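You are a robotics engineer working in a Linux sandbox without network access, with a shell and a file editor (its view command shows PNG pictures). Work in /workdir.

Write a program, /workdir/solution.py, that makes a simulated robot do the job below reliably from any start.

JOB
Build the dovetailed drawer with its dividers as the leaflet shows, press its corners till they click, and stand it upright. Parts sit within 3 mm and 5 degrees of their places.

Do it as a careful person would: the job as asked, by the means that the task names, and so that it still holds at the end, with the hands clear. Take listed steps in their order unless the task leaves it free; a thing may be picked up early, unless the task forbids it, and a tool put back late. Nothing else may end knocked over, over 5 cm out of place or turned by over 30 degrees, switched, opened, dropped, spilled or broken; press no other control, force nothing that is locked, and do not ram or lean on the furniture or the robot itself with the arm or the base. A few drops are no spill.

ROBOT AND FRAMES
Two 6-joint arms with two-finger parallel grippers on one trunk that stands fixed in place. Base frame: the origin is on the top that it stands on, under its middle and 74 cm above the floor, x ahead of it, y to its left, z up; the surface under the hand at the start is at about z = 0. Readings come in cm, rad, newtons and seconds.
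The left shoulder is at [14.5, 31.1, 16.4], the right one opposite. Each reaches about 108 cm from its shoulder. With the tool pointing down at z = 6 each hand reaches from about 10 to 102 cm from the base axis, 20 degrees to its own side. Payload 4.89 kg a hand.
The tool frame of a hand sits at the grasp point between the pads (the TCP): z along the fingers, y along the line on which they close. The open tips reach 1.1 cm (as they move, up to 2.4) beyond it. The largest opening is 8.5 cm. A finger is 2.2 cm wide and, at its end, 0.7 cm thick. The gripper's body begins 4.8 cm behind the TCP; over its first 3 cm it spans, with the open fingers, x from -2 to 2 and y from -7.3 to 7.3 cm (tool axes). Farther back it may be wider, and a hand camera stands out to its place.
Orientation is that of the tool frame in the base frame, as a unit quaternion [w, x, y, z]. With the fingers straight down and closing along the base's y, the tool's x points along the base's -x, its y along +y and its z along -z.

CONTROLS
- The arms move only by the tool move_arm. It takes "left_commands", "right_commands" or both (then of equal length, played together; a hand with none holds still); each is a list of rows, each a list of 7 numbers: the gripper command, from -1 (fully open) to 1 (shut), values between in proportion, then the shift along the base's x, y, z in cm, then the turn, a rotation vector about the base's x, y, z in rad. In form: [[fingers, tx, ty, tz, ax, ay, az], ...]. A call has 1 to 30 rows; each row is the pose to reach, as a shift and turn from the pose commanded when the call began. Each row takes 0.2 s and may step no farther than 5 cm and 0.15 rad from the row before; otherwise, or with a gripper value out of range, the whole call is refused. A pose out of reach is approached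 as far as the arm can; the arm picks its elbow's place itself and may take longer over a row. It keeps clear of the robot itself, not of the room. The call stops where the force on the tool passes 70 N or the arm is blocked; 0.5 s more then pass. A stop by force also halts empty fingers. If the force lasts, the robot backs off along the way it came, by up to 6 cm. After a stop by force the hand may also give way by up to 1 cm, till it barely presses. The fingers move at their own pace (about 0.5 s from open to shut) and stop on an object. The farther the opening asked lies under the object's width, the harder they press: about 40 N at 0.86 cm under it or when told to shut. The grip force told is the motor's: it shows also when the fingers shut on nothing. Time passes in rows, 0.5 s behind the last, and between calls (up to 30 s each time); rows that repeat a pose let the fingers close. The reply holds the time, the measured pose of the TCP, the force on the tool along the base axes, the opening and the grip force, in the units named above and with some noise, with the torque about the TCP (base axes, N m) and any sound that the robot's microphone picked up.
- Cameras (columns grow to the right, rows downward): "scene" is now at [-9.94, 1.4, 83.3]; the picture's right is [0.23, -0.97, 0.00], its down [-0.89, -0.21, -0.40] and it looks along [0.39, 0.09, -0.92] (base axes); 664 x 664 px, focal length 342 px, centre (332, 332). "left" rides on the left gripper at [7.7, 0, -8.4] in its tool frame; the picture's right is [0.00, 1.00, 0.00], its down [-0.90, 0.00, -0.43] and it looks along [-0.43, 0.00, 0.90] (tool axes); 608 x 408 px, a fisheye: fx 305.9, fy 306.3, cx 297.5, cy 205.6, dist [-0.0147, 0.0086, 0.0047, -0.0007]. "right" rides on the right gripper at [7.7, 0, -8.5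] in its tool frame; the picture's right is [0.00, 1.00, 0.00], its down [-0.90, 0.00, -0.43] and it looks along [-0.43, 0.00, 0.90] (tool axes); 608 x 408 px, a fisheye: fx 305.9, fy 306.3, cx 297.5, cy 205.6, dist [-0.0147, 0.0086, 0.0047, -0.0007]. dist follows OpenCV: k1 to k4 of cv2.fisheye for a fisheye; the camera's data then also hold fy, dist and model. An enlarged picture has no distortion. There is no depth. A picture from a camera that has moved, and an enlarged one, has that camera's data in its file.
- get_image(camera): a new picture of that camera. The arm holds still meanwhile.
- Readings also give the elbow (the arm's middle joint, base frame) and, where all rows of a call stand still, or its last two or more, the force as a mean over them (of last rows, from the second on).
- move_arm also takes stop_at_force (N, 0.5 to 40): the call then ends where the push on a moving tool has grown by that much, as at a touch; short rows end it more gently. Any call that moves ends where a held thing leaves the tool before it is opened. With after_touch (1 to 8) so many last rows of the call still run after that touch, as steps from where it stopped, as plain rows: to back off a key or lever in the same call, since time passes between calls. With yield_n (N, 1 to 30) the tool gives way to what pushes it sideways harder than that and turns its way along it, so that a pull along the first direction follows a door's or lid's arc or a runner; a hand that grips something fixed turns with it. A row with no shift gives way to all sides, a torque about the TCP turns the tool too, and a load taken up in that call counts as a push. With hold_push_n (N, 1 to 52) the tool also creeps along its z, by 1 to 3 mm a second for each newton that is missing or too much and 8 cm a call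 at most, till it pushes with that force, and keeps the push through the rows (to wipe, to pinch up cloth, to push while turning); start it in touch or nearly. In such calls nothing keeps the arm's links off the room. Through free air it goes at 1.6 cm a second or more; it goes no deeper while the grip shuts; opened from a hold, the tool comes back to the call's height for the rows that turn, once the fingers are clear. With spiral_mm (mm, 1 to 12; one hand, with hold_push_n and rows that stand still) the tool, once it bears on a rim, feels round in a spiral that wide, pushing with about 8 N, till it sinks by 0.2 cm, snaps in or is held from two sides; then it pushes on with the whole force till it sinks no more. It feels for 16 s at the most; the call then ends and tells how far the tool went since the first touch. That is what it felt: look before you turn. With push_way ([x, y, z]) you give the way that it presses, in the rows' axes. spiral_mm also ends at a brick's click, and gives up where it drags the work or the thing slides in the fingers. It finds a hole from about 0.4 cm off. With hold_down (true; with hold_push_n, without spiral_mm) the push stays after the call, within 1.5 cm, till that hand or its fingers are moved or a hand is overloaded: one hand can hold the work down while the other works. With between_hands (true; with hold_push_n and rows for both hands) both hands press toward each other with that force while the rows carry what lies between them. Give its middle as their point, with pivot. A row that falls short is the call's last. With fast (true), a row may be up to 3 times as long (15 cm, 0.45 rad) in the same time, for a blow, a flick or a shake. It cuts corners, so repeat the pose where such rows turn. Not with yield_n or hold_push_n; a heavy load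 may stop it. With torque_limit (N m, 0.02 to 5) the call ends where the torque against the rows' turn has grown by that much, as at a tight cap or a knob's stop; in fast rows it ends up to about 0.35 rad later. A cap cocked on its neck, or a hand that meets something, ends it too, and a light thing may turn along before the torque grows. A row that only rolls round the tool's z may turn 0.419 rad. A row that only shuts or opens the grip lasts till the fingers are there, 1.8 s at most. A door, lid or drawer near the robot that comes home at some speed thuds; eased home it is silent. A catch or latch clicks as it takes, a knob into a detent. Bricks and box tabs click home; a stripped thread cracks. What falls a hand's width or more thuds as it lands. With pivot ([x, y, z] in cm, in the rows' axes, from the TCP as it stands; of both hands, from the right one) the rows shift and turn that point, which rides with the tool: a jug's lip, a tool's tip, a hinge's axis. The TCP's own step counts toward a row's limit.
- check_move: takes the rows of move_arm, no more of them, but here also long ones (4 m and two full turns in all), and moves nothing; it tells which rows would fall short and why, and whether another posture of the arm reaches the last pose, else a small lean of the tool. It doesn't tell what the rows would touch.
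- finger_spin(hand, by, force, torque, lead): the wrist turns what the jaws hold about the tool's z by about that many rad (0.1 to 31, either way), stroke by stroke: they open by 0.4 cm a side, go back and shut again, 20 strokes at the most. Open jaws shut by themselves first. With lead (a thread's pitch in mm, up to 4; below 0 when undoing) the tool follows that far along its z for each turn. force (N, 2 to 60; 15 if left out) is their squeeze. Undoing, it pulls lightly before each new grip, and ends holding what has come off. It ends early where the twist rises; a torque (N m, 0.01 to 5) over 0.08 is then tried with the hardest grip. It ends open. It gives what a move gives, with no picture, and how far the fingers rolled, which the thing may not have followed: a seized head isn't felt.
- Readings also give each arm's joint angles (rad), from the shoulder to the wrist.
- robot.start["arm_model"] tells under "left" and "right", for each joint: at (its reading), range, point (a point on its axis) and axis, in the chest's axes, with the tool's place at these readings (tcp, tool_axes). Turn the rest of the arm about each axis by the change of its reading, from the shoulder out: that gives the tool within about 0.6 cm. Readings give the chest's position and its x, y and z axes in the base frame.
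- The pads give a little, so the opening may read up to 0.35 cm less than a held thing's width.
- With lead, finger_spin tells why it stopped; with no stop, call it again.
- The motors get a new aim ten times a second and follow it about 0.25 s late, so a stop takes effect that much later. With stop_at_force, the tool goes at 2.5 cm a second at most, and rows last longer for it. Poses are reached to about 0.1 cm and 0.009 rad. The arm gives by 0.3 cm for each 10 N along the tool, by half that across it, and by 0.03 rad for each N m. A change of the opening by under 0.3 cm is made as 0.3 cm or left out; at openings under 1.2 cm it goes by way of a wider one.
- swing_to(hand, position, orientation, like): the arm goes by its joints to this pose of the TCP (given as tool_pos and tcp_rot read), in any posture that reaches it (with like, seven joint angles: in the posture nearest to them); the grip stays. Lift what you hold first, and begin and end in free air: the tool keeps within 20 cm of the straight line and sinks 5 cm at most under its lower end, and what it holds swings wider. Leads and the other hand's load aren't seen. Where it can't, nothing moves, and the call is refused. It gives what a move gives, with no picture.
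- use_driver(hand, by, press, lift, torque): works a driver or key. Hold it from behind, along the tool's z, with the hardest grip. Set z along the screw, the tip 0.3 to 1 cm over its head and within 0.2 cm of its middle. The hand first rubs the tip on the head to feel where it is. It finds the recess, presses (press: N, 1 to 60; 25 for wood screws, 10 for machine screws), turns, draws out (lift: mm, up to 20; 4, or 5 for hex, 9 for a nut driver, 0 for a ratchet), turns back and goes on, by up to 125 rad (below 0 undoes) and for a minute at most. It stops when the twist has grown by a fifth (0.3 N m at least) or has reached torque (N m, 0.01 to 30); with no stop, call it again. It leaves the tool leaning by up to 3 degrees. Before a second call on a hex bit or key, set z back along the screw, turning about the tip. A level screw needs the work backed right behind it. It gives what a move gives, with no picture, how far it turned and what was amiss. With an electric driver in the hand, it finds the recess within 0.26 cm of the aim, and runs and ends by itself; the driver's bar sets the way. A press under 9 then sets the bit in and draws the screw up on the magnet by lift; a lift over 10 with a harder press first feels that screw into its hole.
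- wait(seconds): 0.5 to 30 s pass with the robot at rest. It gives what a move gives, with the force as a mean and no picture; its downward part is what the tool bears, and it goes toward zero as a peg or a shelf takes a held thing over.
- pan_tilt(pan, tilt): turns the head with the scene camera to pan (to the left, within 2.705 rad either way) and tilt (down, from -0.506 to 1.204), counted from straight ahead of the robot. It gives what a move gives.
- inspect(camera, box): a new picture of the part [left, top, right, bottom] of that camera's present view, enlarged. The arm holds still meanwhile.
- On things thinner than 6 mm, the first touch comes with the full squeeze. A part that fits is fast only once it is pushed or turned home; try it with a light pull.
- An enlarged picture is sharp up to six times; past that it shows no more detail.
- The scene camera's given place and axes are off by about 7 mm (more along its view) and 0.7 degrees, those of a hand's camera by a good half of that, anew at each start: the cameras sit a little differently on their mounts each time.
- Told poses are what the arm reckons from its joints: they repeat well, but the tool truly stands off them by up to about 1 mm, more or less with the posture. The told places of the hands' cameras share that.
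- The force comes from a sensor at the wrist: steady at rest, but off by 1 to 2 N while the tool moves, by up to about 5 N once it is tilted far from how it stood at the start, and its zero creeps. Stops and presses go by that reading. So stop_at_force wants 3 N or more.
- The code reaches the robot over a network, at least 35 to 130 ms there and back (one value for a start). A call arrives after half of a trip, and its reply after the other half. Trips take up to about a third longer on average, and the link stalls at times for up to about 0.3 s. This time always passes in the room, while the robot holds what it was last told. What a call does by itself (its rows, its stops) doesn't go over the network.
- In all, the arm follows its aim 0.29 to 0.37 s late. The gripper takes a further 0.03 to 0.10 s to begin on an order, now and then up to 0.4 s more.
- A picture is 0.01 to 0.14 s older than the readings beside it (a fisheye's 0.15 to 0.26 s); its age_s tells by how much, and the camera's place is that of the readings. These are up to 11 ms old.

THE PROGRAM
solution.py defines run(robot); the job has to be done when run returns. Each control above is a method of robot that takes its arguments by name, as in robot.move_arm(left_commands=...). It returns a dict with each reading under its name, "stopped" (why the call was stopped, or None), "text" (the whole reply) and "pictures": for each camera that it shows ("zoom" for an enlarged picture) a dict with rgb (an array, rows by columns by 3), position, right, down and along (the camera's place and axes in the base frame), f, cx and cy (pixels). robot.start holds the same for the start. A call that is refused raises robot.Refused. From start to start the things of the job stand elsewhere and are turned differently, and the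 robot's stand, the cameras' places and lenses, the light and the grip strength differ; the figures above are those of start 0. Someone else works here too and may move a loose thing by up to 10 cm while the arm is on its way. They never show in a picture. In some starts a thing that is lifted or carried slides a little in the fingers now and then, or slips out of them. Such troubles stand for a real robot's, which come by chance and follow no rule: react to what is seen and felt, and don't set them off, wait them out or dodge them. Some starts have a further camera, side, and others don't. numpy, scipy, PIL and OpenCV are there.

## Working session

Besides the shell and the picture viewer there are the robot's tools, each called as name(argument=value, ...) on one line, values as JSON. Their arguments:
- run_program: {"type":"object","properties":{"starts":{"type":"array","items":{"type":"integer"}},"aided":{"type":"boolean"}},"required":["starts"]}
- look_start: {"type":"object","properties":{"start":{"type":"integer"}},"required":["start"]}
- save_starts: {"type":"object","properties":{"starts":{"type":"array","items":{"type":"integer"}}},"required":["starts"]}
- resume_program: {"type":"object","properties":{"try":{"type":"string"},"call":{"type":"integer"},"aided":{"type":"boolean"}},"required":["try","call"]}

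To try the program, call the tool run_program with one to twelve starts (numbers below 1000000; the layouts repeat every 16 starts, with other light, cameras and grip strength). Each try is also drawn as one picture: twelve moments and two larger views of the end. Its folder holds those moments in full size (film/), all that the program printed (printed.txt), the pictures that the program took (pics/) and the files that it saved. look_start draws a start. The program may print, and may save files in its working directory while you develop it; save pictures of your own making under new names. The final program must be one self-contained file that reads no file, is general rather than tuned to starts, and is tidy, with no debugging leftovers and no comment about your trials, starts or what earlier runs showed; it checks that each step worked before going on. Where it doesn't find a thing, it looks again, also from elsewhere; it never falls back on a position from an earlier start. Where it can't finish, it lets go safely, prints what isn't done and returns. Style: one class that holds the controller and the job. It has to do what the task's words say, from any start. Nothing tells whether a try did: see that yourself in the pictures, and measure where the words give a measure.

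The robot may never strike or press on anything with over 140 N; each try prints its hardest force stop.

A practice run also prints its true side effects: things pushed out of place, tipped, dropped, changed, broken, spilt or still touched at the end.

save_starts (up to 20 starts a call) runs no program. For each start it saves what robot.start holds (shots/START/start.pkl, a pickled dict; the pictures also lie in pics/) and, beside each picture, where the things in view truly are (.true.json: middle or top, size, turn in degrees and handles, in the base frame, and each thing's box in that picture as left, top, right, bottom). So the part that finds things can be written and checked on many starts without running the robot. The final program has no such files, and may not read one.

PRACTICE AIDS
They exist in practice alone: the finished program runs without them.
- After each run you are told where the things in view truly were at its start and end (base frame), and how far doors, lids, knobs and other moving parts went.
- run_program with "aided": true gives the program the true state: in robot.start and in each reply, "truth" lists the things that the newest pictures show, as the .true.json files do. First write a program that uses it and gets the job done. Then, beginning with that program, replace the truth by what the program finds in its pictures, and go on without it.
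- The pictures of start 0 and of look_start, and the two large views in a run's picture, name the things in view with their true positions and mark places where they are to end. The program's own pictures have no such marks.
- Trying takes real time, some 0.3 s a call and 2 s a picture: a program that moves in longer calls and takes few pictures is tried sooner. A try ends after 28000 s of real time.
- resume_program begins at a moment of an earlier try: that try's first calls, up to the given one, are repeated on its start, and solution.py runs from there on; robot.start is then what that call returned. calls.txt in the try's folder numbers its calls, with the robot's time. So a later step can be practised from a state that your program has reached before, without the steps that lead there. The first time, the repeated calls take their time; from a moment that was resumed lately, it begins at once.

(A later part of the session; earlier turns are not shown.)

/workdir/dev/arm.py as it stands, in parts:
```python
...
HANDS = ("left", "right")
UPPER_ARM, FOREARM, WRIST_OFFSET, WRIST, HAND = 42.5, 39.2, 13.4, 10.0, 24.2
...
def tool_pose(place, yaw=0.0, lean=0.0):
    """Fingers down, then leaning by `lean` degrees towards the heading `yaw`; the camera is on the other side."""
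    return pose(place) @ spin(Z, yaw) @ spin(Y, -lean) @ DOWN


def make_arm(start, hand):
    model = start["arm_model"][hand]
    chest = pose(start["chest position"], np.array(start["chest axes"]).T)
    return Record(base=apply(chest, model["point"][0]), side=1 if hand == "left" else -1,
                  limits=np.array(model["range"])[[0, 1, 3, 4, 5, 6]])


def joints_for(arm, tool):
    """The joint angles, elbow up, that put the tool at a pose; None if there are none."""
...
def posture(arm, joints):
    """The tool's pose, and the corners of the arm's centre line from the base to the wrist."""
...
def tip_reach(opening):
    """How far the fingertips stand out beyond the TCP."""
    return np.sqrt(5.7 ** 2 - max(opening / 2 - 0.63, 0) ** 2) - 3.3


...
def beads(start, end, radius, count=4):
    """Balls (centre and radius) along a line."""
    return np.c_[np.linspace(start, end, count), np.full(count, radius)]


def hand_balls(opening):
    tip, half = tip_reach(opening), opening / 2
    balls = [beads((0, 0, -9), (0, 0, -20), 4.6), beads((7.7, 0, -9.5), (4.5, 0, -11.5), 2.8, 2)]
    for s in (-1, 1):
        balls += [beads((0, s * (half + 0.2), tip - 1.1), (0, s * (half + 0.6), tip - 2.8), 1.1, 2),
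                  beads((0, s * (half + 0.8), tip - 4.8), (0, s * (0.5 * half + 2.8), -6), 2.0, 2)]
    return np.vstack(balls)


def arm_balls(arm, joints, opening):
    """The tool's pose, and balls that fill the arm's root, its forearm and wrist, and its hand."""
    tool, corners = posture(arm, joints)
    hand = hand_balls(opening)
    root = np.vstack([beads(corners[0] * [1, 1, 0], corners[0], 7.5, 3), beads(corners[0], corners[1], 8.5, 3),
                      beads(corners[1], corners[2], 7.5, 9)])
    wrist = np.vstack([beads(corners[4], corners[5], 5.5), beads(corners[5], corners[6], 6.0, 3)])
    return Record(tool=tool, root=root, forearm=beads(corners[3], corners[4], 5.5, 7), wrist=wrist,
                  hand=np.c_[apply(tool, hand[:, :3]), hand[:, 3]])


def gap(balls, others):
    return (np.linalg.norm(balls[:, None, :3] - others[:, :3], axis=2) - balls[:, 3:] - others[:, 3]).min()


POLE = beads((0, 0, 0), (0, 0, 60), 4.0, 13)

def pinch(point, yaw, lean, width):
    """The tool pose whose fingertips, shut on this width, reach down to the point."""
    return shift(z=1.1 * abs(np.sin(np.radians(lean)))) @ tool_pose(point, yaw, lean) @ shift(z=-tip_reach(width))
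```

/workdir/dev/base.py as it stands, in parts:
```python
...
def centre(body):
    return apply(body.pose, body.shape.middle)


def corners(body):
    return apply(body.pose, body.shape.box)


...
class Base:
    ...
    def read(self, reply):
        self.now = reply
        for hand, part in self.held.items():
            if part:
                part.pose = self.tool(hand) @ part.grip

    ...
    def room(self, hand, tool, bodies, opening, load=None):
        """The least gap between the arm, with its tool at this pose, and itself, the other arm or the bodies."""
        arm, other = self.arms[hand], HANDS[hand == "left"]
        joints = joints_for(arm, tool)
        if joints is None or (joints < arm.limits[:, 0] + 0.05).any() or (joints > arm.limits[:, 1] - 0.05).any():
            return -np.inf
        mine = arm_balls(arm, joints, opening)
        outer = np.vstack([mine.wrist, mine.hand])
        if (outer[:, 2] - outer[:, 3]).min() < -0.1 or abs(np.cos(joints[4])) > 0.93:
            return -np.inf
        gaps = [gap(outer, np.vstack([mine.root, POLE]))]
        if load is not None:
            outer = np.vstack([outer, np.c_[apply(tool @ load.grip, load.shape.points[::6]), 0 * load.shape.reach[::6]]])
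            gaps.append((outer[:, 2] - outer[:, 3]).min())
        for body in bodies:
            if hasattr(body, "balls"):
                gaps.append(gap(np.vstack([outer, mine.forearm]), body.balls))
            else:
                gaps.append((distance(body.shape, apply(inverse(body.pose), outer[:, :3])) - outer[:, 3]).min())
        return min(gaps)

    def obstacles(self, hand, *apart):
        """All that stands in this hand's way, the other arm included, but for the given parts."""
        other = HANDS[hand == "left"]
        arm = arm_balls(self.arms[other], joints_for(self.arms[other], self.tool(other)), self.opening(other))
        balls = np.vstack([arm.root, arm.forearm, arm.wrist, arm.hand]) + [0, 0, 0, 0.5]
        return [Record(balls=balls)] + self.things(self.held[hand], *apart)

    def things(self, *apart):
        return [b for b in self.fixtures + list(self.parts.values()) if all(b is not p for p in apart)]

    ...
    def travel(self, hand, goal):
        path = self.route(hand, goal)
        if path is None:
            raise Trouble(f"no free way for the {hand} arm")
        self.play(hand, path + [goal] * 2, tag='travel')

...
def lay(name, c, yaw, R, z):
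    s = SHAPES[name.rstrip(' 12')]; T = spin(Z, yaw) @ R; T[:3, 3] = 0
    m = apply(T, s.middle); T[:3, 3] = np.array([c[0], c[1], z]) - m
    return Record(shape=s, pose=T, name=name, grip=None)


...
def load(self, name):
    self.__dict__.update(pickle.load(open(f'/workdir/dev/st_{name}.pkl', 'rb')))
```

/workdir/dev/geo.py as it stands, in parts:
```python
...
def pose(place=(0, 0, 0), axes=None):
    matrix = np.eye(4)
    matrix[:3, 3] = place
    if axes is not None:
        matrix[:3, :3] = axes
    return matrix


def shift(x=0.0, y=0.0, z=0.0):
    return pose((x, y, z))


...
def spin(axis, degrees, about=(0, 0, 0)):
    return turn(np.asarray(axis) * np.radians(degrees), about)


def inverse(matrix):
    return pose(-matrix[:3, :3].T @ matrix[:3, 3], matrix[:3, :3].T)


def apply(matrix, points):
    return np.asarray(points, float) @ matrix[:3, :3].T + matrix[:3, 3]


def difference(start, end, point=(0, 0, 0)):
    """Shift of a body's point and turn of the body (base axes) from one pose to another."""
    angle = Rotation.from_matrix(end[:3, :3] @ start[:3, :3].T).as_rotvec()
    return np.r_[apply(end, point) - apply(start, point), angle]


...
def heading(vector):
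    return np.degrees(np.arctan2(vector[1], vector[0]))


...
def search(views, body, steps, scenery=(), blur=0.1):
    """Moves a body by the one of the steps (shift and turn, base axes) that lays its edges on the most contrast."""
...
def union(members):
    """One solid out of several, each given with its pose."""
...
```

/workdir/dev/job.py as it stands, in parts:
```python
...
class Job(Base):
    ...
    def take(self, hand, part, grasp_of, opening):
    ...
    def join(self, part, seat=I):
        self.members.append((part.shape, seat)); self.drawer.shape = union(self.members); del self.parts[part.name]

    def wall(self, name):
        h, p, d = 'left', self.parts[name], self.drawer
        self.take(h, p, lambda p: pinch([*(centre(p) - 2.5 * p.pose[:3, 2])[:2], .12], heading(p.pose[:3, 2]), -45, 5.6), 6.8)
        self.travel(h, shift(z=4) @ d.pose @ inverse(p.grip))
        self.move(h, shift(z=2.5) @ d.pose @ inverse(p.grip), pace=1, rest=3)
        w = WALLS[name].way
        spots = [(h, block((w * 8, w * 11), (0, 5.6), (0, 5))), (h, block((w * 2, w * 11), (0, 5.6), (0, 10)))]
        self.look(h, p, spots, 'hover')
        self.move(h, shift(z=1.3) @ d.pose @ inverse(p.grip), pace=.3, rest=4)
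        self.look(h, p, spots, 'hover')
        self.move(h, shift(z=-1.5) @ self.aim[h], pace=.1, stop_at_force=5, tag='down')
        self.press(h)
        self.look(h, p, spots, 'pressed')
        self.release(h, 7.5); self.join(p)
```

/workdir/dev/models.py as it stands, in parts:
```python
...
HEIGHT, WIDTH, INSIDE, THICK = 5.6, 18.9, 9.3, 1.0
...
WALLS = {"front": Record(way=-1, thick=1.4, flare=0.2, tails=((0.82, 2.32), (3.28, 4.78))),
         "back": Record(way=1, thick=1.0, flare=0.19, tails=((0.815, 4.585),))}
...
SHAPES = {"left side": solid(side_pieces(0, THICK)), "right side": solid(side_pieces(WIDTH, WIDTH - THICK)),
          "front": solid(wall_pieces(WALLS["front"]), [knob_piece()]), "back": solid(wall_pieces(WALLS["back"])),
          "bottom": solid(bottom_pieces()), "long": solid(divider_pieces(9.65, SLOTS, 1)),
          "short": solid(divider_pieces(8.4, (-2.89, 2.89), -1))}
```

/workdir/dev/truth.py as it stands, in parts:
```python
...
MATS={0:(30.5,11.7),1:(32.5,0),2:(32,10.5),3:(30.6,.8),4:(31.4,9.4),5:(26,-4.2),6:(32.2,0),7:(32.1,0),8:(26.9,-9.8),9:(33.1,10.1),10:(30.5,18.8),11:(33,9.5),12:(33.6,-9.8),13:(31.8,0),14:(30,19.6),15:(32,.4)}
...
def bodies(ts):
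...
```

```bash
cd /workdir/dev; cat > t9.py <<'EOF'
from base import *
st=pickle.load(open('../shots/0/start.pkl','rb'))
arms={h:make_arm(st,h) for h in HANDS}
data=[(h,bad,tool) for h,bad,q,tool,p,a in pickle.load(open('reach2.pkl','rb'))]+[('left',True,tool_pose([22.05,15.91,10.1],0,45))]
def unit(v): return v/np.linalg.norm(v)
def geoms(arm,T):
    tool,c=posture(arm,joints_for(arm,T)); lat=unit(c[1]-c[0]); link=unit(c[6]-c[5]); z=tool[:3,2]; up=unit(c[2]-c[1])
    B=lambda a,b,r: beads(a,b,r,25)
    return dict(sh=B(c[0]-10*Z,c[0]+2*Z,6),u1=B(c[1]-10*lat,c[1]+2*lat,6),u2=B(c[1],c[1]+40*up,5),pole=B(0*Z,60*Z,0)),dict(w1=B(c[4]-2*lat,c[4]+12*lat,4),w2=B(c[5]-link,c[6]+link,4),w3=B(c[6]-2*z,c[6]+6*z,4),g=B(c[6]+10*z,c[6]+17*z,0),cam=B(*apply(tool,[[7.7,0,-8.4]]*2),0),fa=B(c[3],c[4],3.8))
rows=[]
for h,bad,T in data:
    A,B=geoms(arms[h],T); g={a+'-'+b:gap(A[a],B[b]) for a in A for b in B if not (b=='fa' and a!='pole')}
    rows.append((bad,g,T))
low={k:min(g[k] for bad,g,T in rows) for k in rows[0][1]}
print({k:round(v,1) for k,v in low.items()})
for bad,g,T in rows:
    if bad:
        ks=sorted(g,key=lambda k:g[k]-(3 if k.startswith('pole') else 0)-(4 if k.endswith(('-g','cam')) else 0))[:2]; print(np.round(T[:3,3]),' '.join('%s %.1f'%(k,g[k]) for k in ks),end=' | ')
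EOF
python3 t9.py
```

```text
{'sh-w1': np.float64(3.6), 'sh-w2': np.float64(8.5), 'sh-w3': np.float64(10.8), 'sh-g': np.float64(10.0), 'sh-cam': np.float64(4.2), 'u1-w1': np.float64(4.9), 'u1-w2': np.float64(3.9), 'u1-w3': np.float64(5.7), 'u1-g': np.float64(7.1), 'u1-cam': np.float64(2.2), 'u2-w1': np.float64(4.8), 'u2-w2': np.float64(3.8), 'u2-w3': np.float64(3.4), 'u2-g': np.float64(8.6), 'u2-cam': np.float64(4.2), 'pole-w1': np.float64(-1.3), 'pole-w2': np.float64(-2.8), 'pole-w3': np.float64(-2.2), 'pole-g': np.float64(9.6), 'pole-cam': np.float64(7.9), 'pole-fa': np.float64(6.5)}
[19. -6. 11.] pole-w3 -2.2 pole-w2 -1.1 | [20. -8. 12.] pole-w2 -2.0 pole-w1 -0.6 | [27. 10. 14.] sh-w1 3.9 u2-w2 4.2 | [24.  9. 14.] sh-w1 3.9 u2-w2 4.0 | [19.  1. 12.] pole-w3 -2.0 pole-w2 -1.0 | [19. -3. 11.] pole-w2 -2.8 pole-w1 -1.3 | [30. 10. 12.] u2-w2 3.8 sh-w1 3.8 | [28.  8. 13.] u2-w2 4.2 u1-w2 4.3 | [27. 19. 15.] u1-cam 5.7 u2-cam 7.2 | [26. 17. 16.] sh-w1 3.8 u2-w2 4.6 | [24. 16. 16.] sh-w1 3.9 u2-w2 4.4 | [21. 14. 14.] sh-w1 3.9 u2-w2 4.1 | [19.  7. 11.] pole-w3 -2.0 pole-w2 -0.4 | [31. 19. 14.] sh-w1 3.8 u2-w2 4.6 | [29. 17. 16.] sh-w1 4.0 u2-w2 4.5 | [28. 16. 15.] sh-w1 3.9 u2-w2 4.3 | [25. 14. 13.] sh-w1 3.8 u2-w2 3.8 | [35. 19. 12.] sh-w1 3.8 u2-w2 4.2 | [33. 17. 15.] sh-w1 3.9 u2-w2 4.3 | [31. 16. 14.] sh-w1 3.9 u2-w2 4.2 | [29. 14. 13.] u2-w2 4.2 u1-w2 4.3 | [30. 27. 15.] u1-cam 8.0 u1-g 8.6 | [29. 25. 17.] u1-cam 4.4 u2-cam 5.6 | [27. 23. 18.] u1-cam 4.7 u2-cam 5.8 | [26. 22. 17.] u1-cam 5.0 u2-cam 6.0 | [24. 21. 16.] sh-w1 3.7 u2-w2 4.5 | [21. 19. 14.] sh-w1 3.8 u2-w2 4.2 | [31. 27. 15.] u1-cam 5.5 u2-cam 6.9 | [30. 24. 17.] u1-cam 5.0 u2-cam 6.2 | [29. 23. 16.] u1-cam 6.4 u2-cam 7.6 | [28. 21. 16.] sh-w1 3.8 u2-w2 4.5 | [25. 19. 14.] sh-w1 3.8 u2-w2 4.1 | [33. 25. 15.]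 u1-cam 6.5 sh-w1 3.7 | [32. 23. 16.] sh-w1 3.8 u2-w2 4.5 | [31. 21. 16.] sh-w1 3.8 u2-w2 4.3 | [29. 19. 13.] sh-w1 3.9 u2-w2 4.0 | [21. -4. 13.] pole-w3 -0.9 pole-w2 -0.6 | [21. -6. 14.] pole-w2 -2.1 pole-w1 0.6 | [24. -6. 12.] pole-w3 -0.6 pole-w2 0.8 | [24. -8. 13.] pole-w2 -1.1 pole-w1 0.4 | [30. 11. 14.] sh-w1 3.8 u2-w2 4.1 | [29. 11. 17.] sh-w1 3.9 u2-w2 4.3 | [26. 10. 16.] sh-w1 3.9 u2-w2 4.1 | [21.  2. 14.] pole-w3 -1.1 pole-w2 -0.6 | [21. -1. 13.] pole-w2 -2.5 pole-w1 -0.4 | [32. 11. 16.] sh-w1 4.0 u2-w2 4.2 | [30. 10. 16.] sh-w1 4.3 u2-w2 4.3 | [24.  1. 13.] pole-w3 -1.0 pole-w2 0.7 | [24. -3. 11.] pole-w2 -1.7 pole-w1 -0.3 | [35. 10. 14.] u2-w2 4.1 u1-w2 4.2 | [33.  9. 15.] u1-w2 4.3 u2-w2 4.3 | [29. 20. 12.] u1-g 7.8 u1-cam 8.6 | [29. 18. 17.] u1-cam 5.6 u2-cam 7.3 | [28. 17. 18.] sh-w1 4.0 u2-w2 4.7 | [26. 15. 18.] sh-w1 3.9 u2-w2 4.4 | [24. 14. 16.] sh-w1 3.9 u2-w2 4.0 | [19. 10. 12.] pole-w2 5.4 pole-w3 6.2 | [21.  8. 14.] pole-w3 -1.5 pole-w2 0.1 | [32. 18. 17.] sh-w1 3.9 u2-w2 4.7 | [31. 17. 18.] sh-w1 4.0 u2-w2 4.6 | [29. 15. 17.] sh-w1 3.8 u2-w2 4.2 | [27. 14. 16.] sh-w1 4.2 u2-w2 4.3 | [24.  7. 12.] pole-w3 -0.8 pole-w2 0.5 | [35. 18. 16.] sh-w1 3.7 u2-w2 4.3 | [34. 17. 17.] sh-w1 4.0 u2-w2 4.4 | [32. 16. 17.] sh-w1 4.1 u2-w2 4.4 | [31. 14. 15.] u2-w2 4.2 u1-w2 4.2 | [29.  7. 12.] pole-w3 3.9 pole-w2 4.7 | [30. 26. 16.] u1-cam 5.1 u2-cam 6.8 | [30. 24. 19.] u1-cam 4.1 u2-cam 5.6 | [29. 22. 19.] u1-cam 4.7 u2-cam 6.1 | [27. 21. 19.] u1-cam 6.5 u2-cam 7.7 | [26. 20. 18.] sh-w1 3.8 u2-w2 4.5 | [23. 19. 16.] sh-w1 3.9 u2-w2 4.2 | [32. 25. 17.] u1-cam 4.5 u2-cam 6.2 | [31. 23. 18.] u1-cam 5.1 u2-cam 6.6 | [30. 22. 18.] sh-w1 3.8 u1-cam 8.4 | [29. 20. 18.] sh-w1 3.8 u2-w2 4.4 | [27. 19. 16.] sh-w1 3.9 u2-w2 4.1 | [35. 29. 12.] u1-g 7.9 u1-cam 8.9 | [34. 23.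 17.] u1-cam 7.2 sh-w1 3.7 | [33. 22. 18.] sh-w1 3.9 u2-w2 4.6 | [32. 21. 17.] sh-w1 3.7 u2-w2 4.2 | [30. 19. 15.] sh-w1 4.1 u2-w2 4.1 | [29. 17. 12.] pole-w3 8.0 pole-w2 9.3 | [14. 20.  4.] sh-w1 3.8 u1-cam 8.2 | [17. 20.  3.] sh-w1 4.0 u2-w2 4.2 | [20. 25. 11.] u1-cam 4.0 u2-cam 5.1 | [22. 26.  9.] u1-cam 4.3 u2-cam 5.4 | [23. 27.  7.] u1-cam 4.8 u2-cam 5.8 | [25. 29.  5.] u1-cam 6.0 u2-cam 7.0 | [28. 30.  2.] sh-w1 4.1 u2-w2 4.2 | [22. 28. 13.] u1-cam 3.6 u2-cam 4.6 | [23. 29. 11.] u1-cam 3.7 u2-cam 4.7 | [25. 30. 10.] u1-cam 4.1 u2-cam 5.1 | [27. 32.  7.] u1-cam 4.9 u2-cam 6.0 | [29. 35.  4.] u1-cam 7.0 sh-w1 3.9 | [23. 31. 14.] u1-cam 3.6 u2-cam 4.6 | [24. 32. 13.] u1-cam 3.7 u2-cam 4.8 | [26. 33. 11.] u1-cam 3.9 u2-cam 5.1 | [27. 36.  8.] u1-cam 4.3 u2-cam 5.7 | [29. 39.  5.] u1-cam 6.5 sh-w1 3.7 | [24. 34. 14.] u1-cam 3.2 u2-cam 4.6 | [25. 36. 13.] u1-cam 3.2 u2-cam 4.8 | [26. 38. 11.] u1-cam 3.3 u2-cam 5.1 | [26. 44.  7.] u1-cam 4.3 u2-cam 6.7 | [29. 47.  4.] sh-w1 3.7 u2-w2 4.2 | [24. 39. 15.] u1-cam 3.5 u2-cam 5.6 | [26. 41. 14.] u1-cam 4.3 u2-cam 6.3 | [26. 46. 11.] u1-cam 4.6 sh-cam 6.6 | [25. 58.  3.] sh-w1 3.9 u2-w2 4.2 | [18. 27.  8.] u1-cam 3.4 u2-cam 4.5 | [19. 28.  5.] u1-cam 3.6 u2-cam 4.6 | [19. 30. 10.] u1-cam 3.2 u2-cam 4.2 | [20. 32.  8.] u1-cam 3.5 u2-cam 4.7 | [20. 34. 11.] u1-cam 2.9 u2-cam 4.4 | [21. 36.  8.] u1-cam 2.7 u2-cam 4.8 | [21. 38. 11.] u1-cam 3.4 sh-cam 5.6 | [18. 47.  4.] u1-cam 3.8 sh-cam 4.2 | [22. 43. 13.] u1-cam 5.6 sh-cam 6.2 | [16. 28.  6.] u1-cam 3.3 u2-cam 4.3 | [17. 32.  8.] u1-cam 3.1 u2-cam 4.3 | [17. 35.  3.] u1-cam 3.1 u2-cam 5.0 | [17. 36.  8.] u1-cam 2.2 u2-cam 4.5 | [18. 40.  4.] u1-cam 3.6 sh-cam 5.7 | [19. 40. 10.] u1-cam 4.3 sh-cam 5.6 | [18. 47.  4.] u1-cam 6.2 sh-cam 6.6 | [ 19. -25.  10.] u1-cam 4.1 u2-cam 5.3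 | [ 20. -25.   9.] u1-cam 4.4 u2-cam 5.6 | [ 22. -25.   7.] u1-cam 5.0 u2-cam 6.1 | [ 22. -28.  12.] u1-cam 3.6 u2-cam 4.6 | [ 23. -28.  11.] u1-cam 3.7 u2-cam 4.7 | [ 24. -29.  10.] u1-cam 3.9 u2-cam 4.9 | [ 25. -30.   8.] u1-cam 4.5 u2-cam 5.5 | [ 26. -31.   6.] u1-cam 5.2 u2-cam 6.3 | [ 23. -30.  13.] u1-cam 3.6 u2-cam 4.7 | [ 24. -31.  13.] u1-cam 3.7 u2-cam 4.7 | [ 25. -32.  12.] u1-cam 3.8 u2-cam 4.9 | [ 26. -33.  10.] u1-cam 4.0 u2-cam 5.2 | [ 27. -35.   8.] u1-cam 4.5 u2-cam 5.8 | [ 24. -33.  14.] u1-cam 3.4 u2-cam 4.6 | [ 25. -34.  13.] u1-cam 3.6 u2-cam 4.9 | [ 25. -35.  12.] u1-cam 3.6 u2-cam 5.0 | [ 26. -37.  11.] u1-cam 3.7 u2-cam 5.2 | [ 27. -42.   7.] u1-cam 4.0 u2-cam 6.2 | [ 16. -25.   7.] sh-w1 3.7 u1-g 8.3 | [ 18. -26.   7.] sh-w1 3.6 u2-w2 4.6 | [ 21. -26.   6.] sh-w1 3.6 u2-w2 4.4 | [ 22. -28.  12.] u1-g 10.6 u2-g 11.6 | [ 21. -30.   9.] u1-g 7.7 u2-g 8.7 | [ 22. -30.   8.] sh-w1 4.1 u1-g 8.4 | [ 24. -31.   6.] sh-w1 3.7 u2-w2 4.6 | [ 23. -30.  14.] u1-g 11.0 u2-g 12.0 | [ 24. -31.  12.] u1-g 10.1 u2-g 11.1 | [ 24. -34.  10.] u1-g 7.9 u2-g 8.9 | [ 25. -36.   8.] sh-w1 4.1 u1-g 8.4 | [ 24. -32.  15.] u1-g 10.9 u2-g 11.9 | [ 25. -33.  14.] u1-g 10.6 u2-g 11.6 | [ 24. -37.  11.] u1-g 7.7 u2-g 8.7 | [ 25. -39.   9.] u1-g 8.2 u2-g 9.2 | [22. 16. 10.] u2-w2 3.8 u1-w2 3.9 | 
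```

```bash
cd /workdir; cp solution.py dev/exp_walls.py; cat > solution.py <<'EOF'
import sys,re
sys.path.insert(0,'/workdir/dev')
from job import *
def run(robot):
    s=Job(robot); h='left'
    s.travel(h,tool_pose([40,12,30],0,0)); s.travel(h,tool_pose([34,10,24],20,-60))
    robot.get_image(camera='left')
    s.travel(h,tool_pose([44,0,20],0,45))
    for lean,yaw in ((45,0),(45,-30),(70,0),(0,0)):
      for y in (-4,0,4):
        out=[]
        for z in (4,11,18,28):
            rows=[]
            for W in np.linspace([22,y,z+17],[-7,y,z+17],30):
                T=tool_pose(W,yaw,lean)@shift(z=24.2); rows.append([-1]+difference(s.aim[h],T).tolist())
            t=robot.check_move(left_commands=rows)['text']
            m=re.search(r'\(row (\d+): ([^;]*)',t)
            out.append((z+17,23-int(m.group(1)),m.group(2)[-6:]) if m else None)
        print(lean,yaw,y,out)
    print(t)
EOF
```

```text
(no output)
```

resume_program(try="010_start0", call=48)

```text
start 0: the program ran to its end; ended at 103 s after 52 calls; force stops 0; side effects: none; picture: runs/018_start0/film.png
truly, at the start (base frame, cm): left drawer side middle [31.9, 9.3, 0.7], turned 156.0 degrees; drawer bottom middle [45.2, -27.3, 9.9], turned 101.0 degrees; long divider middle [21.2, -14.1, 2.9], turned 13.0 degrees; short divider middle [22.8, -21.5, 2.9], turned 13.0 degrees; long divider middle [22.0, -17.8, 2.9], turned 13.0 degrees; short divider middle [23.7, -25.2, 2.9], turned 13.0 degrees; drawer front middle [30.4, 31.5, 1.5], turned -86.0 degrees; drawer back middle [29.2, 40.9, 0.5], turned -84.0 degrees; right drawer side middle [25.7, 57.0, 0.5], turned 140.0 degrees; drawer leaflet middle [62.9, 20.1, 13.3], turned -76.0 degrees; bottom holder middle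 [45.0, -27.3, 1.7], turned 11.0 degrees; carpenter pencil middle [70.0, 52.0, 0.4], turned 75.0 degrees; board holder middle [22.4, -19.6, 1.4], turned -77.0 degrees
truly, at the end (base frame, cm): left drawer side middle [31.9, 9.3, 0.7], turned 156.0 degrees; drawer bottom middle [45.2, -27.3, 9.9], turned 101.0 degrees; long divider middle [21.2, -14.1, 2.9], turned 13.0 degrees; short divider middle [22.8, -21.5, 2.9], turned 13.0 degrees; long divider middle [22.0, -17.8, 2.9], turned 13.0 degrees; short divider middle [23.7, -25.2, 2.9], turned 13.0 degrees; drawer front middle [30.4, 31.5, 1.5], turned -86.0 degrees; drawer back middle [29.2, 40.9, 0.5], turned -84.0 degrees; right drawer side middle [17.3, 54.7, 0.5], turned 137.0 degrees; drawer leaflet middle [62.9, 20.1, 13.3], turned -76.0 degrees; bottom holder middle [45.0, -27.3, 1.7], turned 11.0 degrees; board holder middle [22.4, -19.6, 1.4], turned -77.0 degrees
  91.6 l travel p[40.05, 11.98, 30.0] e[0.05, -0.02, 0.0] F[-0.4, 0.8, 0.2] T[-0.09, -0.06, -0.01] w8.51  
  94.9 l travel p[34.06, 10.0, 23.98] e[0.06, 0.0, -0.02] F[-1.0, 1.4, 0.2] T[-0.12, -0.11, 0.29] w8.51  
  99.9 l travel p[43.97, -0.03, 19.99] e[-0.03, -0.03, -0.01] F[-1.8, -0.5, -0.5] T[0.15, -0.34, 0.01] w8.51  
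45 0 -4 [(21, 4, 's body'), (28, 2, 's body'), (35, 0, 's body'), (45, 13, 'er arm')]
45 0 0 [(21, 4, 's body'), (28, 3, 's body'), (35, 1, 's body'), (45, -1, 's body')]
45 0 4 [(21, 2, 's body'), (28, 1, 's body'), (35, -1, 's body'), (45, -3, 's body')]
45 -30 -4 [(21, 5, 's body'), (28, 3, 's body'), (35, 1, 's body'), (45, 10, 'er arm')]
45 -30 0 [(21, 4, 's body'), (28, 2, 's body'), (35, 0, 's body'), (45, -2, 's body')]
45 -30 4 [(21, 2, 's body'), (28, -1, 's body'), (35, -3, 's body'), (45, -5, 's body')]
70 0 -4 [(21, 8, 's body'), (28, 9, 's body'), (35, 10, 's body'), (45, 14, 'er arm')]
70 0 0 [(21, 6, 's body'), (28, 7, 's body'), (35, 8, 's body'), (45, 9, 's body')]
70 0 4 [(21, 4, 's body'), (28, 5, 's body'), (35, 6, 's body'), (45, 7, 's body')]
0 0 -4 [(21, 11, 's body'), (28, 6, 's body'), (35, 3, 's body'), (45, 11, 'er arm')]
0 0 0 [(21, 12, 's body'), (28, 10, 's body'), (35, 8, 's body'), (45, 6, 's body')]
0 0 4 [(21, 11, 's body'), (28, 6, 's body'), (35, 3, 's body'), (45, 0, 's body')]
left hand would fall short: row 23, 24, 25, 26, 27, 28, 29, 30 (row 23: the arm would meet the robot's body; short by 0.7 cm and 0.0 rad; no clear posture reaches the last pose from here; it does with the tool turned by [0.0, -0.262, 0.0] rad about the base axes)
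```

```bash
cd /workdir; ls runs/018_start0/pics; cp runs/018_start0/pics/*_left.png pics/m.png
```

```text
066_left.json
066_left.png
```

View /workdir/pics/m.png

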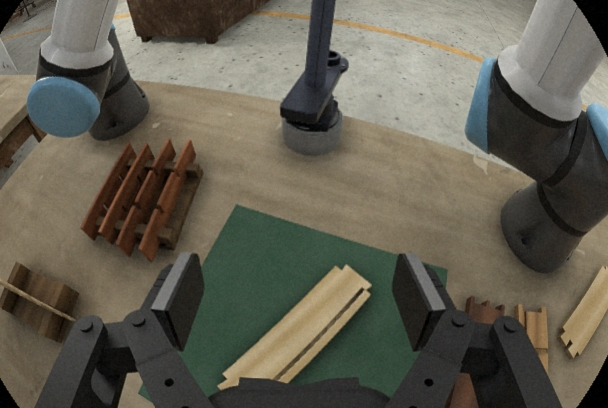

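```bash
cd /workdir/dev; python3 - <<'EOF'
s=open('arm.py').read()
a=s.index('def hand_balls'); b=s.index('def gap(')
s=s[:a]+'''def hand_balls(opening):
    tip, half = tip_reach(opening), opening / 2
    balls = [beads((7.7, 0, -9.5), (4.5, 0, -11.5), 2.8, 2), beads((0, 0, -9), (0, 0, -18), 4.3)]
    for s in (-1, 1):
        balls += [beads((0, s * (half + 0.2), tip - 1.1), (0, s * (half + 0.6), tip - 2.8), 1.1, 2),
                  beads((0, s * (half + 0.8), tip - 4.8), (0, s * (0.5 * half + 2.8), -6), 2.0, 2)]
    return np.vstack(balls)


def arm_balls(arm, joints, opening):
    """Balls that fill the arm's root, its forearm, its wrist, its camera and its hand."""
    tool, c = posture(arm, joints)
    lateral, link, along = (c[1] - c[0]) / WRIST_OFFSET, (c[6] - c[5]) / WRIST, tool[:3, 2]
    hand = hand_balls(opening)
    hand[:, :3] = apply(tool, hand[:, :3])
    return Record(root=np.vstack([beads(c[0] - 14 * Z, c[0] + 2 * Z, 6, 5), beads(c[1] - 9.6 * lateral, c[1] + 2.4 * lateral, 6),
                                  beads(c[1] + 0.4 * lateral, c[2] + 0.4 * lateral, 5, 13)]),
                  forearm=np.vstack([beads(c[2], c[3] - 3 * lateral, 6.5, 3), beads(c[3], c[4], 4.5, 8)]),
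                  wrist=np.vstack([beads(c[4] - 1.3 * lateral, c[5] - 0.7 * lateral, 4), beads(c[5] - link, c[6] + link, 4),
                                   beads(c[6] - 2 * along, c[6] + 6 * along, 4, 3)]),
                  camera=hand[:2], hand=hand[2:])


'''+s[b:]
open('arm.py','w').write(s)
EOF
cat > t10.py <<'EOF'
from base import *
from scipy.optimize import least_squares
import re,ast
st=pickle.load(open('../shots/0/start.pkl','rb'))
arm=make_arm(st,'left'); D=[]
for line in open('../runs/018_start0/printed.txt'):
    m=re.match(r'(\d+) (-?\d+) (-?\d+) (\[.*)',line)
    if m:
        for z,x,w in ast.literal_eval(m.group(4)):
            T=tool_pose([x+.5,int(m.group(3)),z],int(m.group(2)),int(m.group(1)))@shift(z=24.2)
            if 'body' in w and T[2,3]>2:
                b=arm_balls(arm,joints_for(arm,T),8.5); D.append((line[:9],z,np.vstack([b.wrist,b.hand]),gap(np.vstack([b.wrist,b.hand]),b.root),b))
def pole(p): return np.vstack([beads((p[0],0,10),(p[1],0,70),p[2],25),beads((0,0,2),(0,0,6),5,2)])
f=lambda p:[min(gap(d[2],pole(p)),d[3])-3.9 for d in D]
r=least_squares(f,[-2,-18,1.5],loss='soft_l1',f_scale=.5); print(r.x,np.round(r.fun,1))
arms={h:make_arm(st,h) for h in HANDS}; G=[]
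for h,bad,q,tool,p,a in pickle.load(open('reach2.pkl','rb')):
    b=arm_balls(arms[h],joints_for(arms[h],tool),8.5); G.append((bad,gap(np.vstack([b.wrist,b.hand]),np.vstack([b.root,pole(r.x)]))-3.9,gap(b.camera,b.root)))
G=np.array(G); print('bad',np.percentile(G[G[:,0]>0,1],[0,5,25,50,75,95,100]).round(1),'good',np.sort(G[G[:,0]==0,1])[:6].round(1)); print(np.round([g for g in G if g[0] and g[1]>.8],1)[:,1:].tolist())
EOF
python3 t10.py
```

```text
[  3.83906721 -10.33440304  -4.73926613] [-0.6 -0.7 -0.8 -1.  -0.1 -0.6 -0.3 -0.2  0.6  0.3  0.5 -2.8 -0.6 -0.7
 -0.7 -0.8 -1.1 -0.8 -1.4 -0.2 -0.6 -0.3 -2.8  3.   5.  -1.4  2.9  5.5
  8.   1.2  2.6  4.7  7.6 -4.1 -4.  -0.7  0.7  3.7 -4.1 -4.   0. ]
bad [-2.8 -1.1 -0.1  0.1  1.2  3.2  5.2] good [-0.7 -0.7 -0.6 -0.4 -0.4 -0.2]
[[3.2, 2.2], [0.9, 2.1], [1.8, 2.3], [4.5, 22.8], [4.3, 31.9], [2.2, 1.5], [2.5, 1.9], [1.4, 1.7], [1.2, 2.2], [5.2, 22.6], [3.3, 1.6], [3.1, 1.8], [1.7, 2.1], [2.9, 1.6], [3.2, 1.4], [3.3, 1.6], [1.6, 2.1], [2.4, 1.5], [2.8, 1.5], [3.1, 1.5], [2.1, 1.6], [1.1, 1.1], [2.3, 1.4], [2.9, 1.5], [1.6, 1.3], [2.3, 1.4], [1.9, 1.5], [1.0, 1.2], [1.0, 1.5], [1.1, 3.9], [3.4, 1.6], [2.7, 1.8], [1.7, 2.2], [2.9, 1.5], [3.2, 1.5], [3.5, 1.5], [2.5, 1.8], [2.6, 1.5], [2.8, 1.5], [3.1, 1.5], [3.3, 1.5], [1.8, 1.8], [1.5, 1.3], [2.0, 1.5], [2.2, 1.4], [2.2, 1.4]]
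```

```bash
cd /workdir/dev; python3 - <<'EOF'
s=open('arm.py').read()
s=s.replace("POLE = beads((0, 0, 0), (0, 0, 60), 4.0, 13)","POLE = np.vstack([beads((0, 0, 2), (0, 0, 7), 5, 2), beads((-3.7, 0, 10), (-15.7, 0, 70), 1.2, 25)])")
open('arm.py','w').write(s)
s=open('base.py').read()
s=s.replace('''        outer = np.vstack([mine.wrist, mine.hand])
''','''        outer = np.vstack([mine.wrist + [0, 0, 0, 1], mine.camera, mine.hand])
''').replace('''        gaps = [gap(outer, np.vstack([mine.root, POLE]))]
''','''        trunk = np.vstack([mine.root, POLE])
        gaps = [gap(np.vstack([mine.wrist, mine.hand]), trunk) - 4, gap(mine.camera, trunk) - 2.2]
''').replace('''            gaps.append((outer[:, 2] - outer[:, 3]).min())''','''            gaps += [(outer[:, 2] - outer[:, 3]).min(), gap(outer, trunk)]''').replace('''        balls = np.vstack([arm.root, arm.forearm, arm.wrist, arm.hand]) + [0, 0, 0, 0.5]''','''        balls = np.vstack([np.vstack([arm.root, arm.forearm, arm.wrist, arm.hand]) + [0, 0, 0, 4], arm.camera + [0, 0, 0, 2]])''')
open('base.py','w').write(s)
s=open('t10.py').read()
a=s.index('def pole')
s=s[:a]+'''
def room(b): return min(gap(np.vstack([b.wrist,b.hand]),np.vstack([b.root,POLE]))-4,gap(b.camera,np.vstack([b.root,POLE]))-2.2)
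print([(d[0][:8],d[1],round(room(d[4]),1)) for d in D if abs(room(d[4]))>.9])
arms={h:make_arm(st,h) for h in HANDS}; G=[]
for h,bad,q,tool,p,a in pickle.load(open('reach2.pkl','rb')):
    G.append((bad,room(arm_balls(arms[h],joints_for(arms[h],tool),8.5)),*q))
G=np.array(G); print('bad',np.percentile(G[G[:,0]>0,1],[0,5,25,50,75,95,100]).round(1),'good',np.sort(G[G[:,0]==0,1])[:6].round(1)); print(np.round([g for g in G if g[0] and g[1]>.5],2)[:,1:].tolist())
'''
open('t10.py','w').write(s)
EOF
python3 t10.py | sed 's/np.float64//g'; python3 t7.py
```

```text
[('45 0 -4 ', 35, (-1.1)), ('45 0 4 [', 21, (-1.3)), ('45 0 4 [', 35, (-1.2)), ('45 0 4 [', 45, (-1.2)), ('45 -30 -', 21, (-3.7)), ('45 -30 0', 21, (-1.4)), ('45 -30 0', 28, (-1.1)), ('45 -30 0', 35, (-1.1)), ('45 -30 0', 45, (-1.1)), ('45 -30 4', 21, (-2.8)), ('45 -30 4', 28, (-3.4)), ('45 -30 4', 35, (-2.2)), ('45 -30 4', 45, (-2.2)), ('70 0 -4 ', 21, (-3.6)), ('70 0 -4 ', 28, (2.2)), ('70 0 -4 ', 35, (5.6)), ('70 0 0 [', 21, (-2.2)), ('70 0 0 [', 28, (3.0)), ('70 0 0 [', 35, (5.2)), ('70 0 0 [', 45, (7.6)), ('70 0 4 [', 28, (2.4)), ('70 0 4 [', 35, (4.6)), ('70 0 4 [', 45, (7.4)), ('0 0 -4 [', 28, (-4.4)), ('0 0 -4 [', 35, (-4.9)), ('0 0 0 [(', 28, (-3.1)), ('0 0 4 [(', 28, (-4.4)), ('0 0 4 [(', 35, (-4.9)), ('0 0 4 [(', 45, (-2.2))]
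bad [-2.9 -1.3 -0.7 -0.2 -0.   0.4  5.1] good [-0.9 -0.8 -0.8 -0.8 -0.7 -0.5]
[[0.62, 1.28, 0.27, 2.39, 3.06, 2.47, 1.08], [1.19, 1.4, 0.16, 2.63, 3.06, 2.56, 1.25], [0.57, 1.29, 0.05, 2.37, 2.37, 2.46, 1.61], [0.57, 1.28, 0.2, 2.36, 2.48, 2.58, 1.66], [5.11, 1.17, 0.26, 2.37, 2.73, 2.59, 1.45], [5.15, 1.04, 0.17, 2.63, 3.09, 2.56, 1.22], [0.99, -0.67, -0.22, 2.64, 1.83, 1.99, -0.54]]
0 (30.5, 11.7) ['back   1.5   1.1  -0.5', 'front   1.6   1.5  -0.2'] ['83.......233024', '84.......334336', '851.....0444558']
1 (32.5, 0) ['back   2.2   2.0   0.2', 'front   4.3   3.5   2.6'] ['94....164420169', '951..1365443379', '974204586555699']
2 (32, 10.5) ['back   3.9   3.5   3.3', 'front   4.1   3.7   3.6'] ['95.......443136', '950......445457', '962.....1556569']
3 (30.6, 0.8) ['back   3.2   3.5   3.2', 'front   3.3   3.4   3.6'] ['82....05431..49', '84....254331259', '9620.2465443479']
4 (31.4, 9.4) ['back   1.5   1.1   0.5', 'front   1.7   1.5   0.9'] ['94......0422026', '94......1444347', '951.....2555468']
5 (26, -4.2) ['back   0.5   0.4   0.3', 'front   1.1   1.0   0.7'] ['5....1220...069', '62...33200..169', '8521054311.1269']
6 (32.2, 0) ['back   4.8   4.3   3.3', 'front   1.9   1.5   1.0'] ['93....164320169', '951..1365442379', '974104576554589']
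7 (32.1, 0) ['back   4.7   4.8   4.9', 'front   3.2   3.3   3.3'] ['93....15432.169', '951..1365442379', '974104576554589']
8 (26.9, -9.8) ['back   1.4   1.1   0.5', 'front   1.9   1.5   0.9'] ['73111431...3699', '96323541..04699', '997667621026799']
9 (33.1, 10.1) ['back   1.1   1.1   0.5', 'front   1.2   1.0  -1.6'] ['950.....0443247', '961.....0455568', '962.....2566679']
10 (30.5, 18.8) ['back   1.8   1.5   1.2', 'front   2.1   2.1  -1.2'] ['61.......032234', '62.......045567', '73.......155668']
11 (33, 9.5) ['back   1.8   1.6   1.4', 'front   1.0   0.9   0.7'] ['950.....1543247', '951.....1556558', '962.....2667679']
12 (33.6, -9.8) ['back   2.2   2.1   2.1', 'front   3.8   3.5   3.2'] ['986447551116899', '997668774348999', '999989986579999']
13 (31.8, 0) ['back   1.5   1.1   0.5', 'front   1.9   1.5   0.9'] ['93....15432.069', '950..0365442369', '974103576554589']
14 (30, 19.6) ['back   0.2   0.3   0.4', 'front   1.6   1.5   0.9'] ['51........32334', '61........34567', '72.......044568']
15 (32, 0.4) ['back   0.8   0.8   0.5', 'front   1.5   1.5   0.9'] ['93....154320069', '950..0265442369', '974103576554589']
```

```bash
cd /workdir/dev; cat >> t10.py <<'EOF'
def own(b): return [round(gap(x,y),1) for x in (b.camera,b.hand) for y in (b.wrist[:4],b.forearm)]
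print([(d[0][:8],d[1],own(d[4])) for d in D if room(d[4])>.9])
for h,bad,q,tool,p,a in pickle.load(open('reach2.pkl','rb')):
    b=arm_balls(arms[h],joints_for(arms[h],tool),8.5)
    if (bad and room(b)>.5) or min(own(b))<3: print(bad,own(b),q[4:].round(2))
EOF
python3 t10.py | sed 's/np.float64//g' | tail -n +4
```

```text
[('70 0 -4 ', 28, [(4.2), (4.3), (2.1), (3.1)]), ('70 0 -4 ', 35, [(4.2), (4.3), (2.2), (3.2)]), ('70 0 0 [', 28, [(4.2), (4.3), (2.1), (3.1)]), ('70 0 0 [', 35, [(4.2), (4.3), (2.2), (3.2)]), ('70 0 0 [', 45, [(4.2), (4.3), (2.2), (3.3)]), ('70 0 4 [', 28, [(4.2), (4.3), (2.1), (3.0)]), ('70 0 4 [', 35, [(4.2), (4.3), (2.1), (3.1)]), ('70 0 4 [', 45, [(4.2), (4.3), (2.2), (3.3)])]
True [(8.4), (10.1), (2.8), (5.5)] [2.28 1.28]
False [(9.7), (10.9), (2.7), (5.1)] [2.34 1.83]
False [(8.0), (9.4), (2.7), (5.2)] [2.32 1.21]
False [(7.7), (9.2), (2.8), (5.4)] [2.3  1.09]
True [(8.2), (9.9), (2.8), (5.5)] [2.28 1.23]
True [(9.5), (10.8), (2.7), (5.1)] [2.33 1.76]
False [(7.8), (9.3), (2.8), (5.3)] [2.31 1.13]
False [(9.2), (10.4), (2.7), (5.0)] [2.35 1.65]
False [(7.5), (9.2), (2.9), (5.6)] [2.27 0.99]
False [(8.8), (10.0), (2.7), (5.0)] [2.36 1.52]
False [(8.0), (9.4), (2.7), (5.2)] [2.32 1.2 ]
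True [(9.3), (10.6), (2.7), (5.1)] [2.34 1.68]
False [(7.5), (9.2), (2.9), (5.5)] [2.27 1.  ]
False [(8.9), (10.1), (2.7), (5.0)] [2.36 1.55]
False [(8.4), (9.7), (2.7), (5.0)] [2.35 1.38]
False [(9.0), (10.3), (2.7), (5.0)] [2.36 1.6 ]
False [(8.4), (9.7), (2.7), (5.0)] [2.35 1.37]
False [(7.9), (9.4), (2.8), (5.2)] [2.32 1.17]
True [(6.6), (7.9), (2.8), (5.4)] [2.3  0.77]
True [(7.7), (8.7), (2.6), (4.6)] [2.41 1.24]
False [(9.1), (9.3), (2.3), (3.6)] [2.57 2.04]
True [(6.0), (7.1), (2.7), (5.2)] [2.32 0.62]
True [(7.1), (7.7), (2.4), (4.2)] [2.48 1.16]
False [(8.6), (8.8), (2.2), (3.4)] [2.59 1.9 ]
False [(5.9), (7.2), (2.9), (5.6)] [2.26 0.49]
False [(6.2), (6.5), (2.3), (3.7)] [2.55 1.05]
False [(5.9), (6.6), (2.6), (4.7)] [2.4  0.68]
True [(7.5), (8.5), (2.6), (4.7)] [2.4  1.17]
True [(8.9), (9.4), (2.4), (4.2)] [2.48 1.73]
False [(5.9), (7.1), (2.8), (5.4)] [2.28 0.52]
True [(6.9), (7.5), (2.4), (4.3)] [2.47 1.08]
True [(8.4), (8.6), (2.2), (3.5)] [2.58 1.78]
False [(6.0), (6.4), (2.3), (3.9)] [2.52 0.94]
False [(7.8), (8.0), (2.2), (3.3)] [2.62 1.64]
True [(6.9), (7.2), (2.3), (3.6)] [2.56 1.25]
True [(8.6), (9.3), (2.4), (4.3)] [2.46 1.61]
False [(6.1), (6.5), (2.3), (3.8)] [2.54 1.01]
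True [(8.1), (8.3), (2.2), (3.5)] [2.58 1.66]
False [(5.9), (6.4), (2.5), (4.4)] [2.46 0.79]
True [(7.4), (7.7), (2.2), (3.5)] [2.59 1.45]
False [(8.5), (8.7), (2.2), (3.4)] [2.6  1.87]
False [(7.5), (7.7), (2.2), (3.2)] [2.62 1.55]
True [(6.8), (7.1), (2.3), (3.6)] [2.56 1.22]
True [(5.5), (5.6), (3.3), (7.0)] [ 1.99 -0.54]
False [(2.4), (1.9), (2.9), (5.6)] [ 2.27 -0.99]
False [(2.9), (2.4), (3.0), (5.9)] [ 2.21 -0.84]
```

```bash
cd /workdir/dev; python3 - <<'EOF'
s=open('base.py').read()
s=s.replace("abs(np.cos(joints[4])) > 0.93","abs(np.cos(joints[4])) > 0.83").replace("gap(mine.camera, trunk) - 2.2]","gap(mine.camera, np.vstack([trunk, mine.forearm])) - 2.2]")
open('base.py','w').write(s)
s=open('job.py').read()
s+='''
    def tipping(self, standing, way, start_lean, flat_at):
        """Tool poses that hold the front or back by its open edge and lay the drawer on its bottom."""
        wall = WALLS["front" if way < 0 else "back"]
        grasp = tool_pose((way * (INSIDE + wall.thick / 2), HEIGHT - 1.7, WIDTH / 2), -90, start_lean) @ shift(z=-tip_reach(1))
        drag = (flat_at - apply(standing, (0, -WIDTH / 2, 0))) * [1, 1, 0]
        return [pose(drag * k) @ standing @ spin(X, 90 * k) @ grasp for k in np.linspace(0, 1, 7)]

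    def choose_site(self):
        side, front = self.parts["left side"], self.parts["front"]
        pick = pinch([*(centre(front) - 1.5 * front.pose[:3, 2])[:2], .12], heading(front.pose[:3, 2]), -45, 5.6)
        others = self.things(side, front, self.parts["back"])
        frame = union([(SHAPES[n], I) for n in ("left side", "back")])
        best, choice = -np.inf, None
        for yaw, dx, dy in itertools.product(range(-60, 61, 10), (0, 2, 4), range(-9, 10, 3)):
            site = lay('left side', self.mat + (dx, dy), yaw, I, .7)
            if (abs(corners(site)[:, :2] - self.mat) > [14.8, 13.8]).any(): continue
            value = -0.01 * abs(yaw) - 0.03 * np.linalg.norm(apply(site.pose, (0, -WIDTH / 2, 0))[:2] - self.mat)
            rooms = [self.room("left", site.pose @ inverse(front.pose) @ pick, others, 5.6)]
            if min(rooms + [3]) + value < best: continue
            rooms.append(self.room("left", pick, [Record(shape=frame, pose=site.pose)], 6.8))
            if min(rooms + [3]) + value < best: continue
            tips = {(h, w, a): min(self.room(h, t, self.fixtures, 3) for t in self.tipping(site.pose, w, a, np.r_[self.mat, 0])[::3]) for h in HANDS for w in (1, -1) for a in (45,)}
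            rooms.append(max(tips.values()))
            if min(rooms + [3]) + value > best:
                best, choice = min(rooms + [3]) + value, site
                info = (yaw, dx, dy, np.round(rooms, 1), {k: round(v, 1) for k, v in tips.items() if v > 0})
        print(*info)
        return choice.pose
'''
open('job.py','w').write(s)
EOF
cat > t11.py <<'EOF'
from truth import *
from job import *
for n in range(16):
    st=pickle.load(open(f'../shots/{n}/start.pkl','rb'))
    s=Job(Record(start=dict(st))); s.parts,s.fixtures=bodies(things(n)); s.mat=np.array(MATS[n])
    print(n,MATS[n],end=' '); s.choose_site()
EOF
time python3 t11.py | sed 's/np.float64//g'
```

```text
0 (30.5, 11.7) 10 0 6 [ 3.   3.9 11.2] {('left', 1, 45): (2.5), ('right', 1, 45): (11.2), ('right', -1, 45): (7.8)}
1 (32.5, 0) 0 0 9 [ 3.3  3.5 11.6] {('left', 1, 45): (2.4), ('right', 1, 45): (11.6), ('right', -1, 45): (1.2)}
2 (32, 10.5) 10 0 6 [ 3.9  4.8 11.4] {('left', 1, 45): (2.5), ('right', 1, 45): (11.4), ('right', -1, 45): (9.1)}
3 (30.6, 0.8) 0 2 9 [ 3.9  3.3 10. ] {('left', 1, 45): (2.6), ('right', 1, 45): (10.0), ('right', -1, 45): (1.0)}
4 (31.4, 9.4) 0 0 3 [ 3.1  9.7 11.8] {('left', 1, 45): (1.6), ('right', 1, 45): (11.8), ('right', -1, 45): (7.4)}
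5 (26, -4.2) 30 2 0 [ 3.   4.7 10. ] {('left', 1, 45): (6.2), ('left', -1, 45): (3.8), ('right', 1, 45): (10.0), ('right', -1, 45): (1.7)}
6 (32.2, 0) 0 0 9 [ 3.1  3.9 11.7] {('left', 1, 45): (2.5), ('right', 1, 45): (11.7), ('right', -1, 45): (1.0)}
7 (32.1, 0) 0 4 6 [ 4.4  4.4 11.4] {('left', 1, 45): (2.5), ('left', -1, 45): (1.1), ('right', 1, 45): (11.4), ('right', -1, 45): (1.0)}
8 (26.9, -9.8) 30 0 3 [4.5 3.7 8.4] {('left', 1, 45): (7.7), ('left', -1, 45): (2.4), ('right', 1, 45): (8.4), ('right', -1, 45): (0.9)}
9 (33.1, 10.1) 10 0 6 [ 4.2  6.  10.1] {('left', 1, 45): (2.4), ('right', 1, 45): (8.1), ('right', -1, 45): (10.1)}
10 (30.5, 18.8) 20 0 3 [ 4.   7.  10.8] {('left', 1, 45): (2.5), ('right', -1, 45): (10.8)}
11 (33, 9.5) 10 0 6 [ 4.8  5.1 10.7] {('left', 1, 45): (2.5), ('right', 1, 45): (10.7), ('right', -1, 45): (9.6)}
12 (33.6, -9.8) 0 4 9 [ 4.6  3.2 11.1] {('left', 1, 45): (3.2), ('left', -1, 45): (5.4), ('right', 1, 45): (11.1)}
13 (31.8, 0) 0 4 6 [4.2 4.8 8. ] {('left', 1, 45): (2.5), ('left', -1, 45): (0.9), ('right', 1, 45): (8.0), ('right', -1, 45): (0.8)}
14 (30, 19.6) 20 0 3 [ 3.4  6.3 10.7] {('left', 1, 45): (2.5), ('right', -1, 45): (10.7)}
15 (32, 0.4) 0 4 6 [ 4.5  3.9 11.4] {('left', 1, 45): (2.4), ('left', -1, 45): (0.9), ('right', 1, 45): (11.4), ('right', -1, 45): (1.3)}
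real	0m8.354s
user	0m8.334s
sys	0m0.142s
```

```bash
cd /workdir; cp dev/exp_walls.py solution.py; python3 - <<'EOF'
s=open('solution.py').read()
s=s.replace("    site=lay('left side',[33.5,16],0,I,.7).pose\n","").replace("    s.take(h,side,","    s.mat=np.array([30.5,11.7]); site=s.choose_site()\n    s.take(h,side,")
open('solution.py','w').write(s)
s=open('dev/job.py').read()
s=s.replace("centre(p) - 2.5 * p.pose","centre(p) - 1.5 * p.pose")
open('dev/job.py','w').write(s)
EOF
```

```text
(no output)
```

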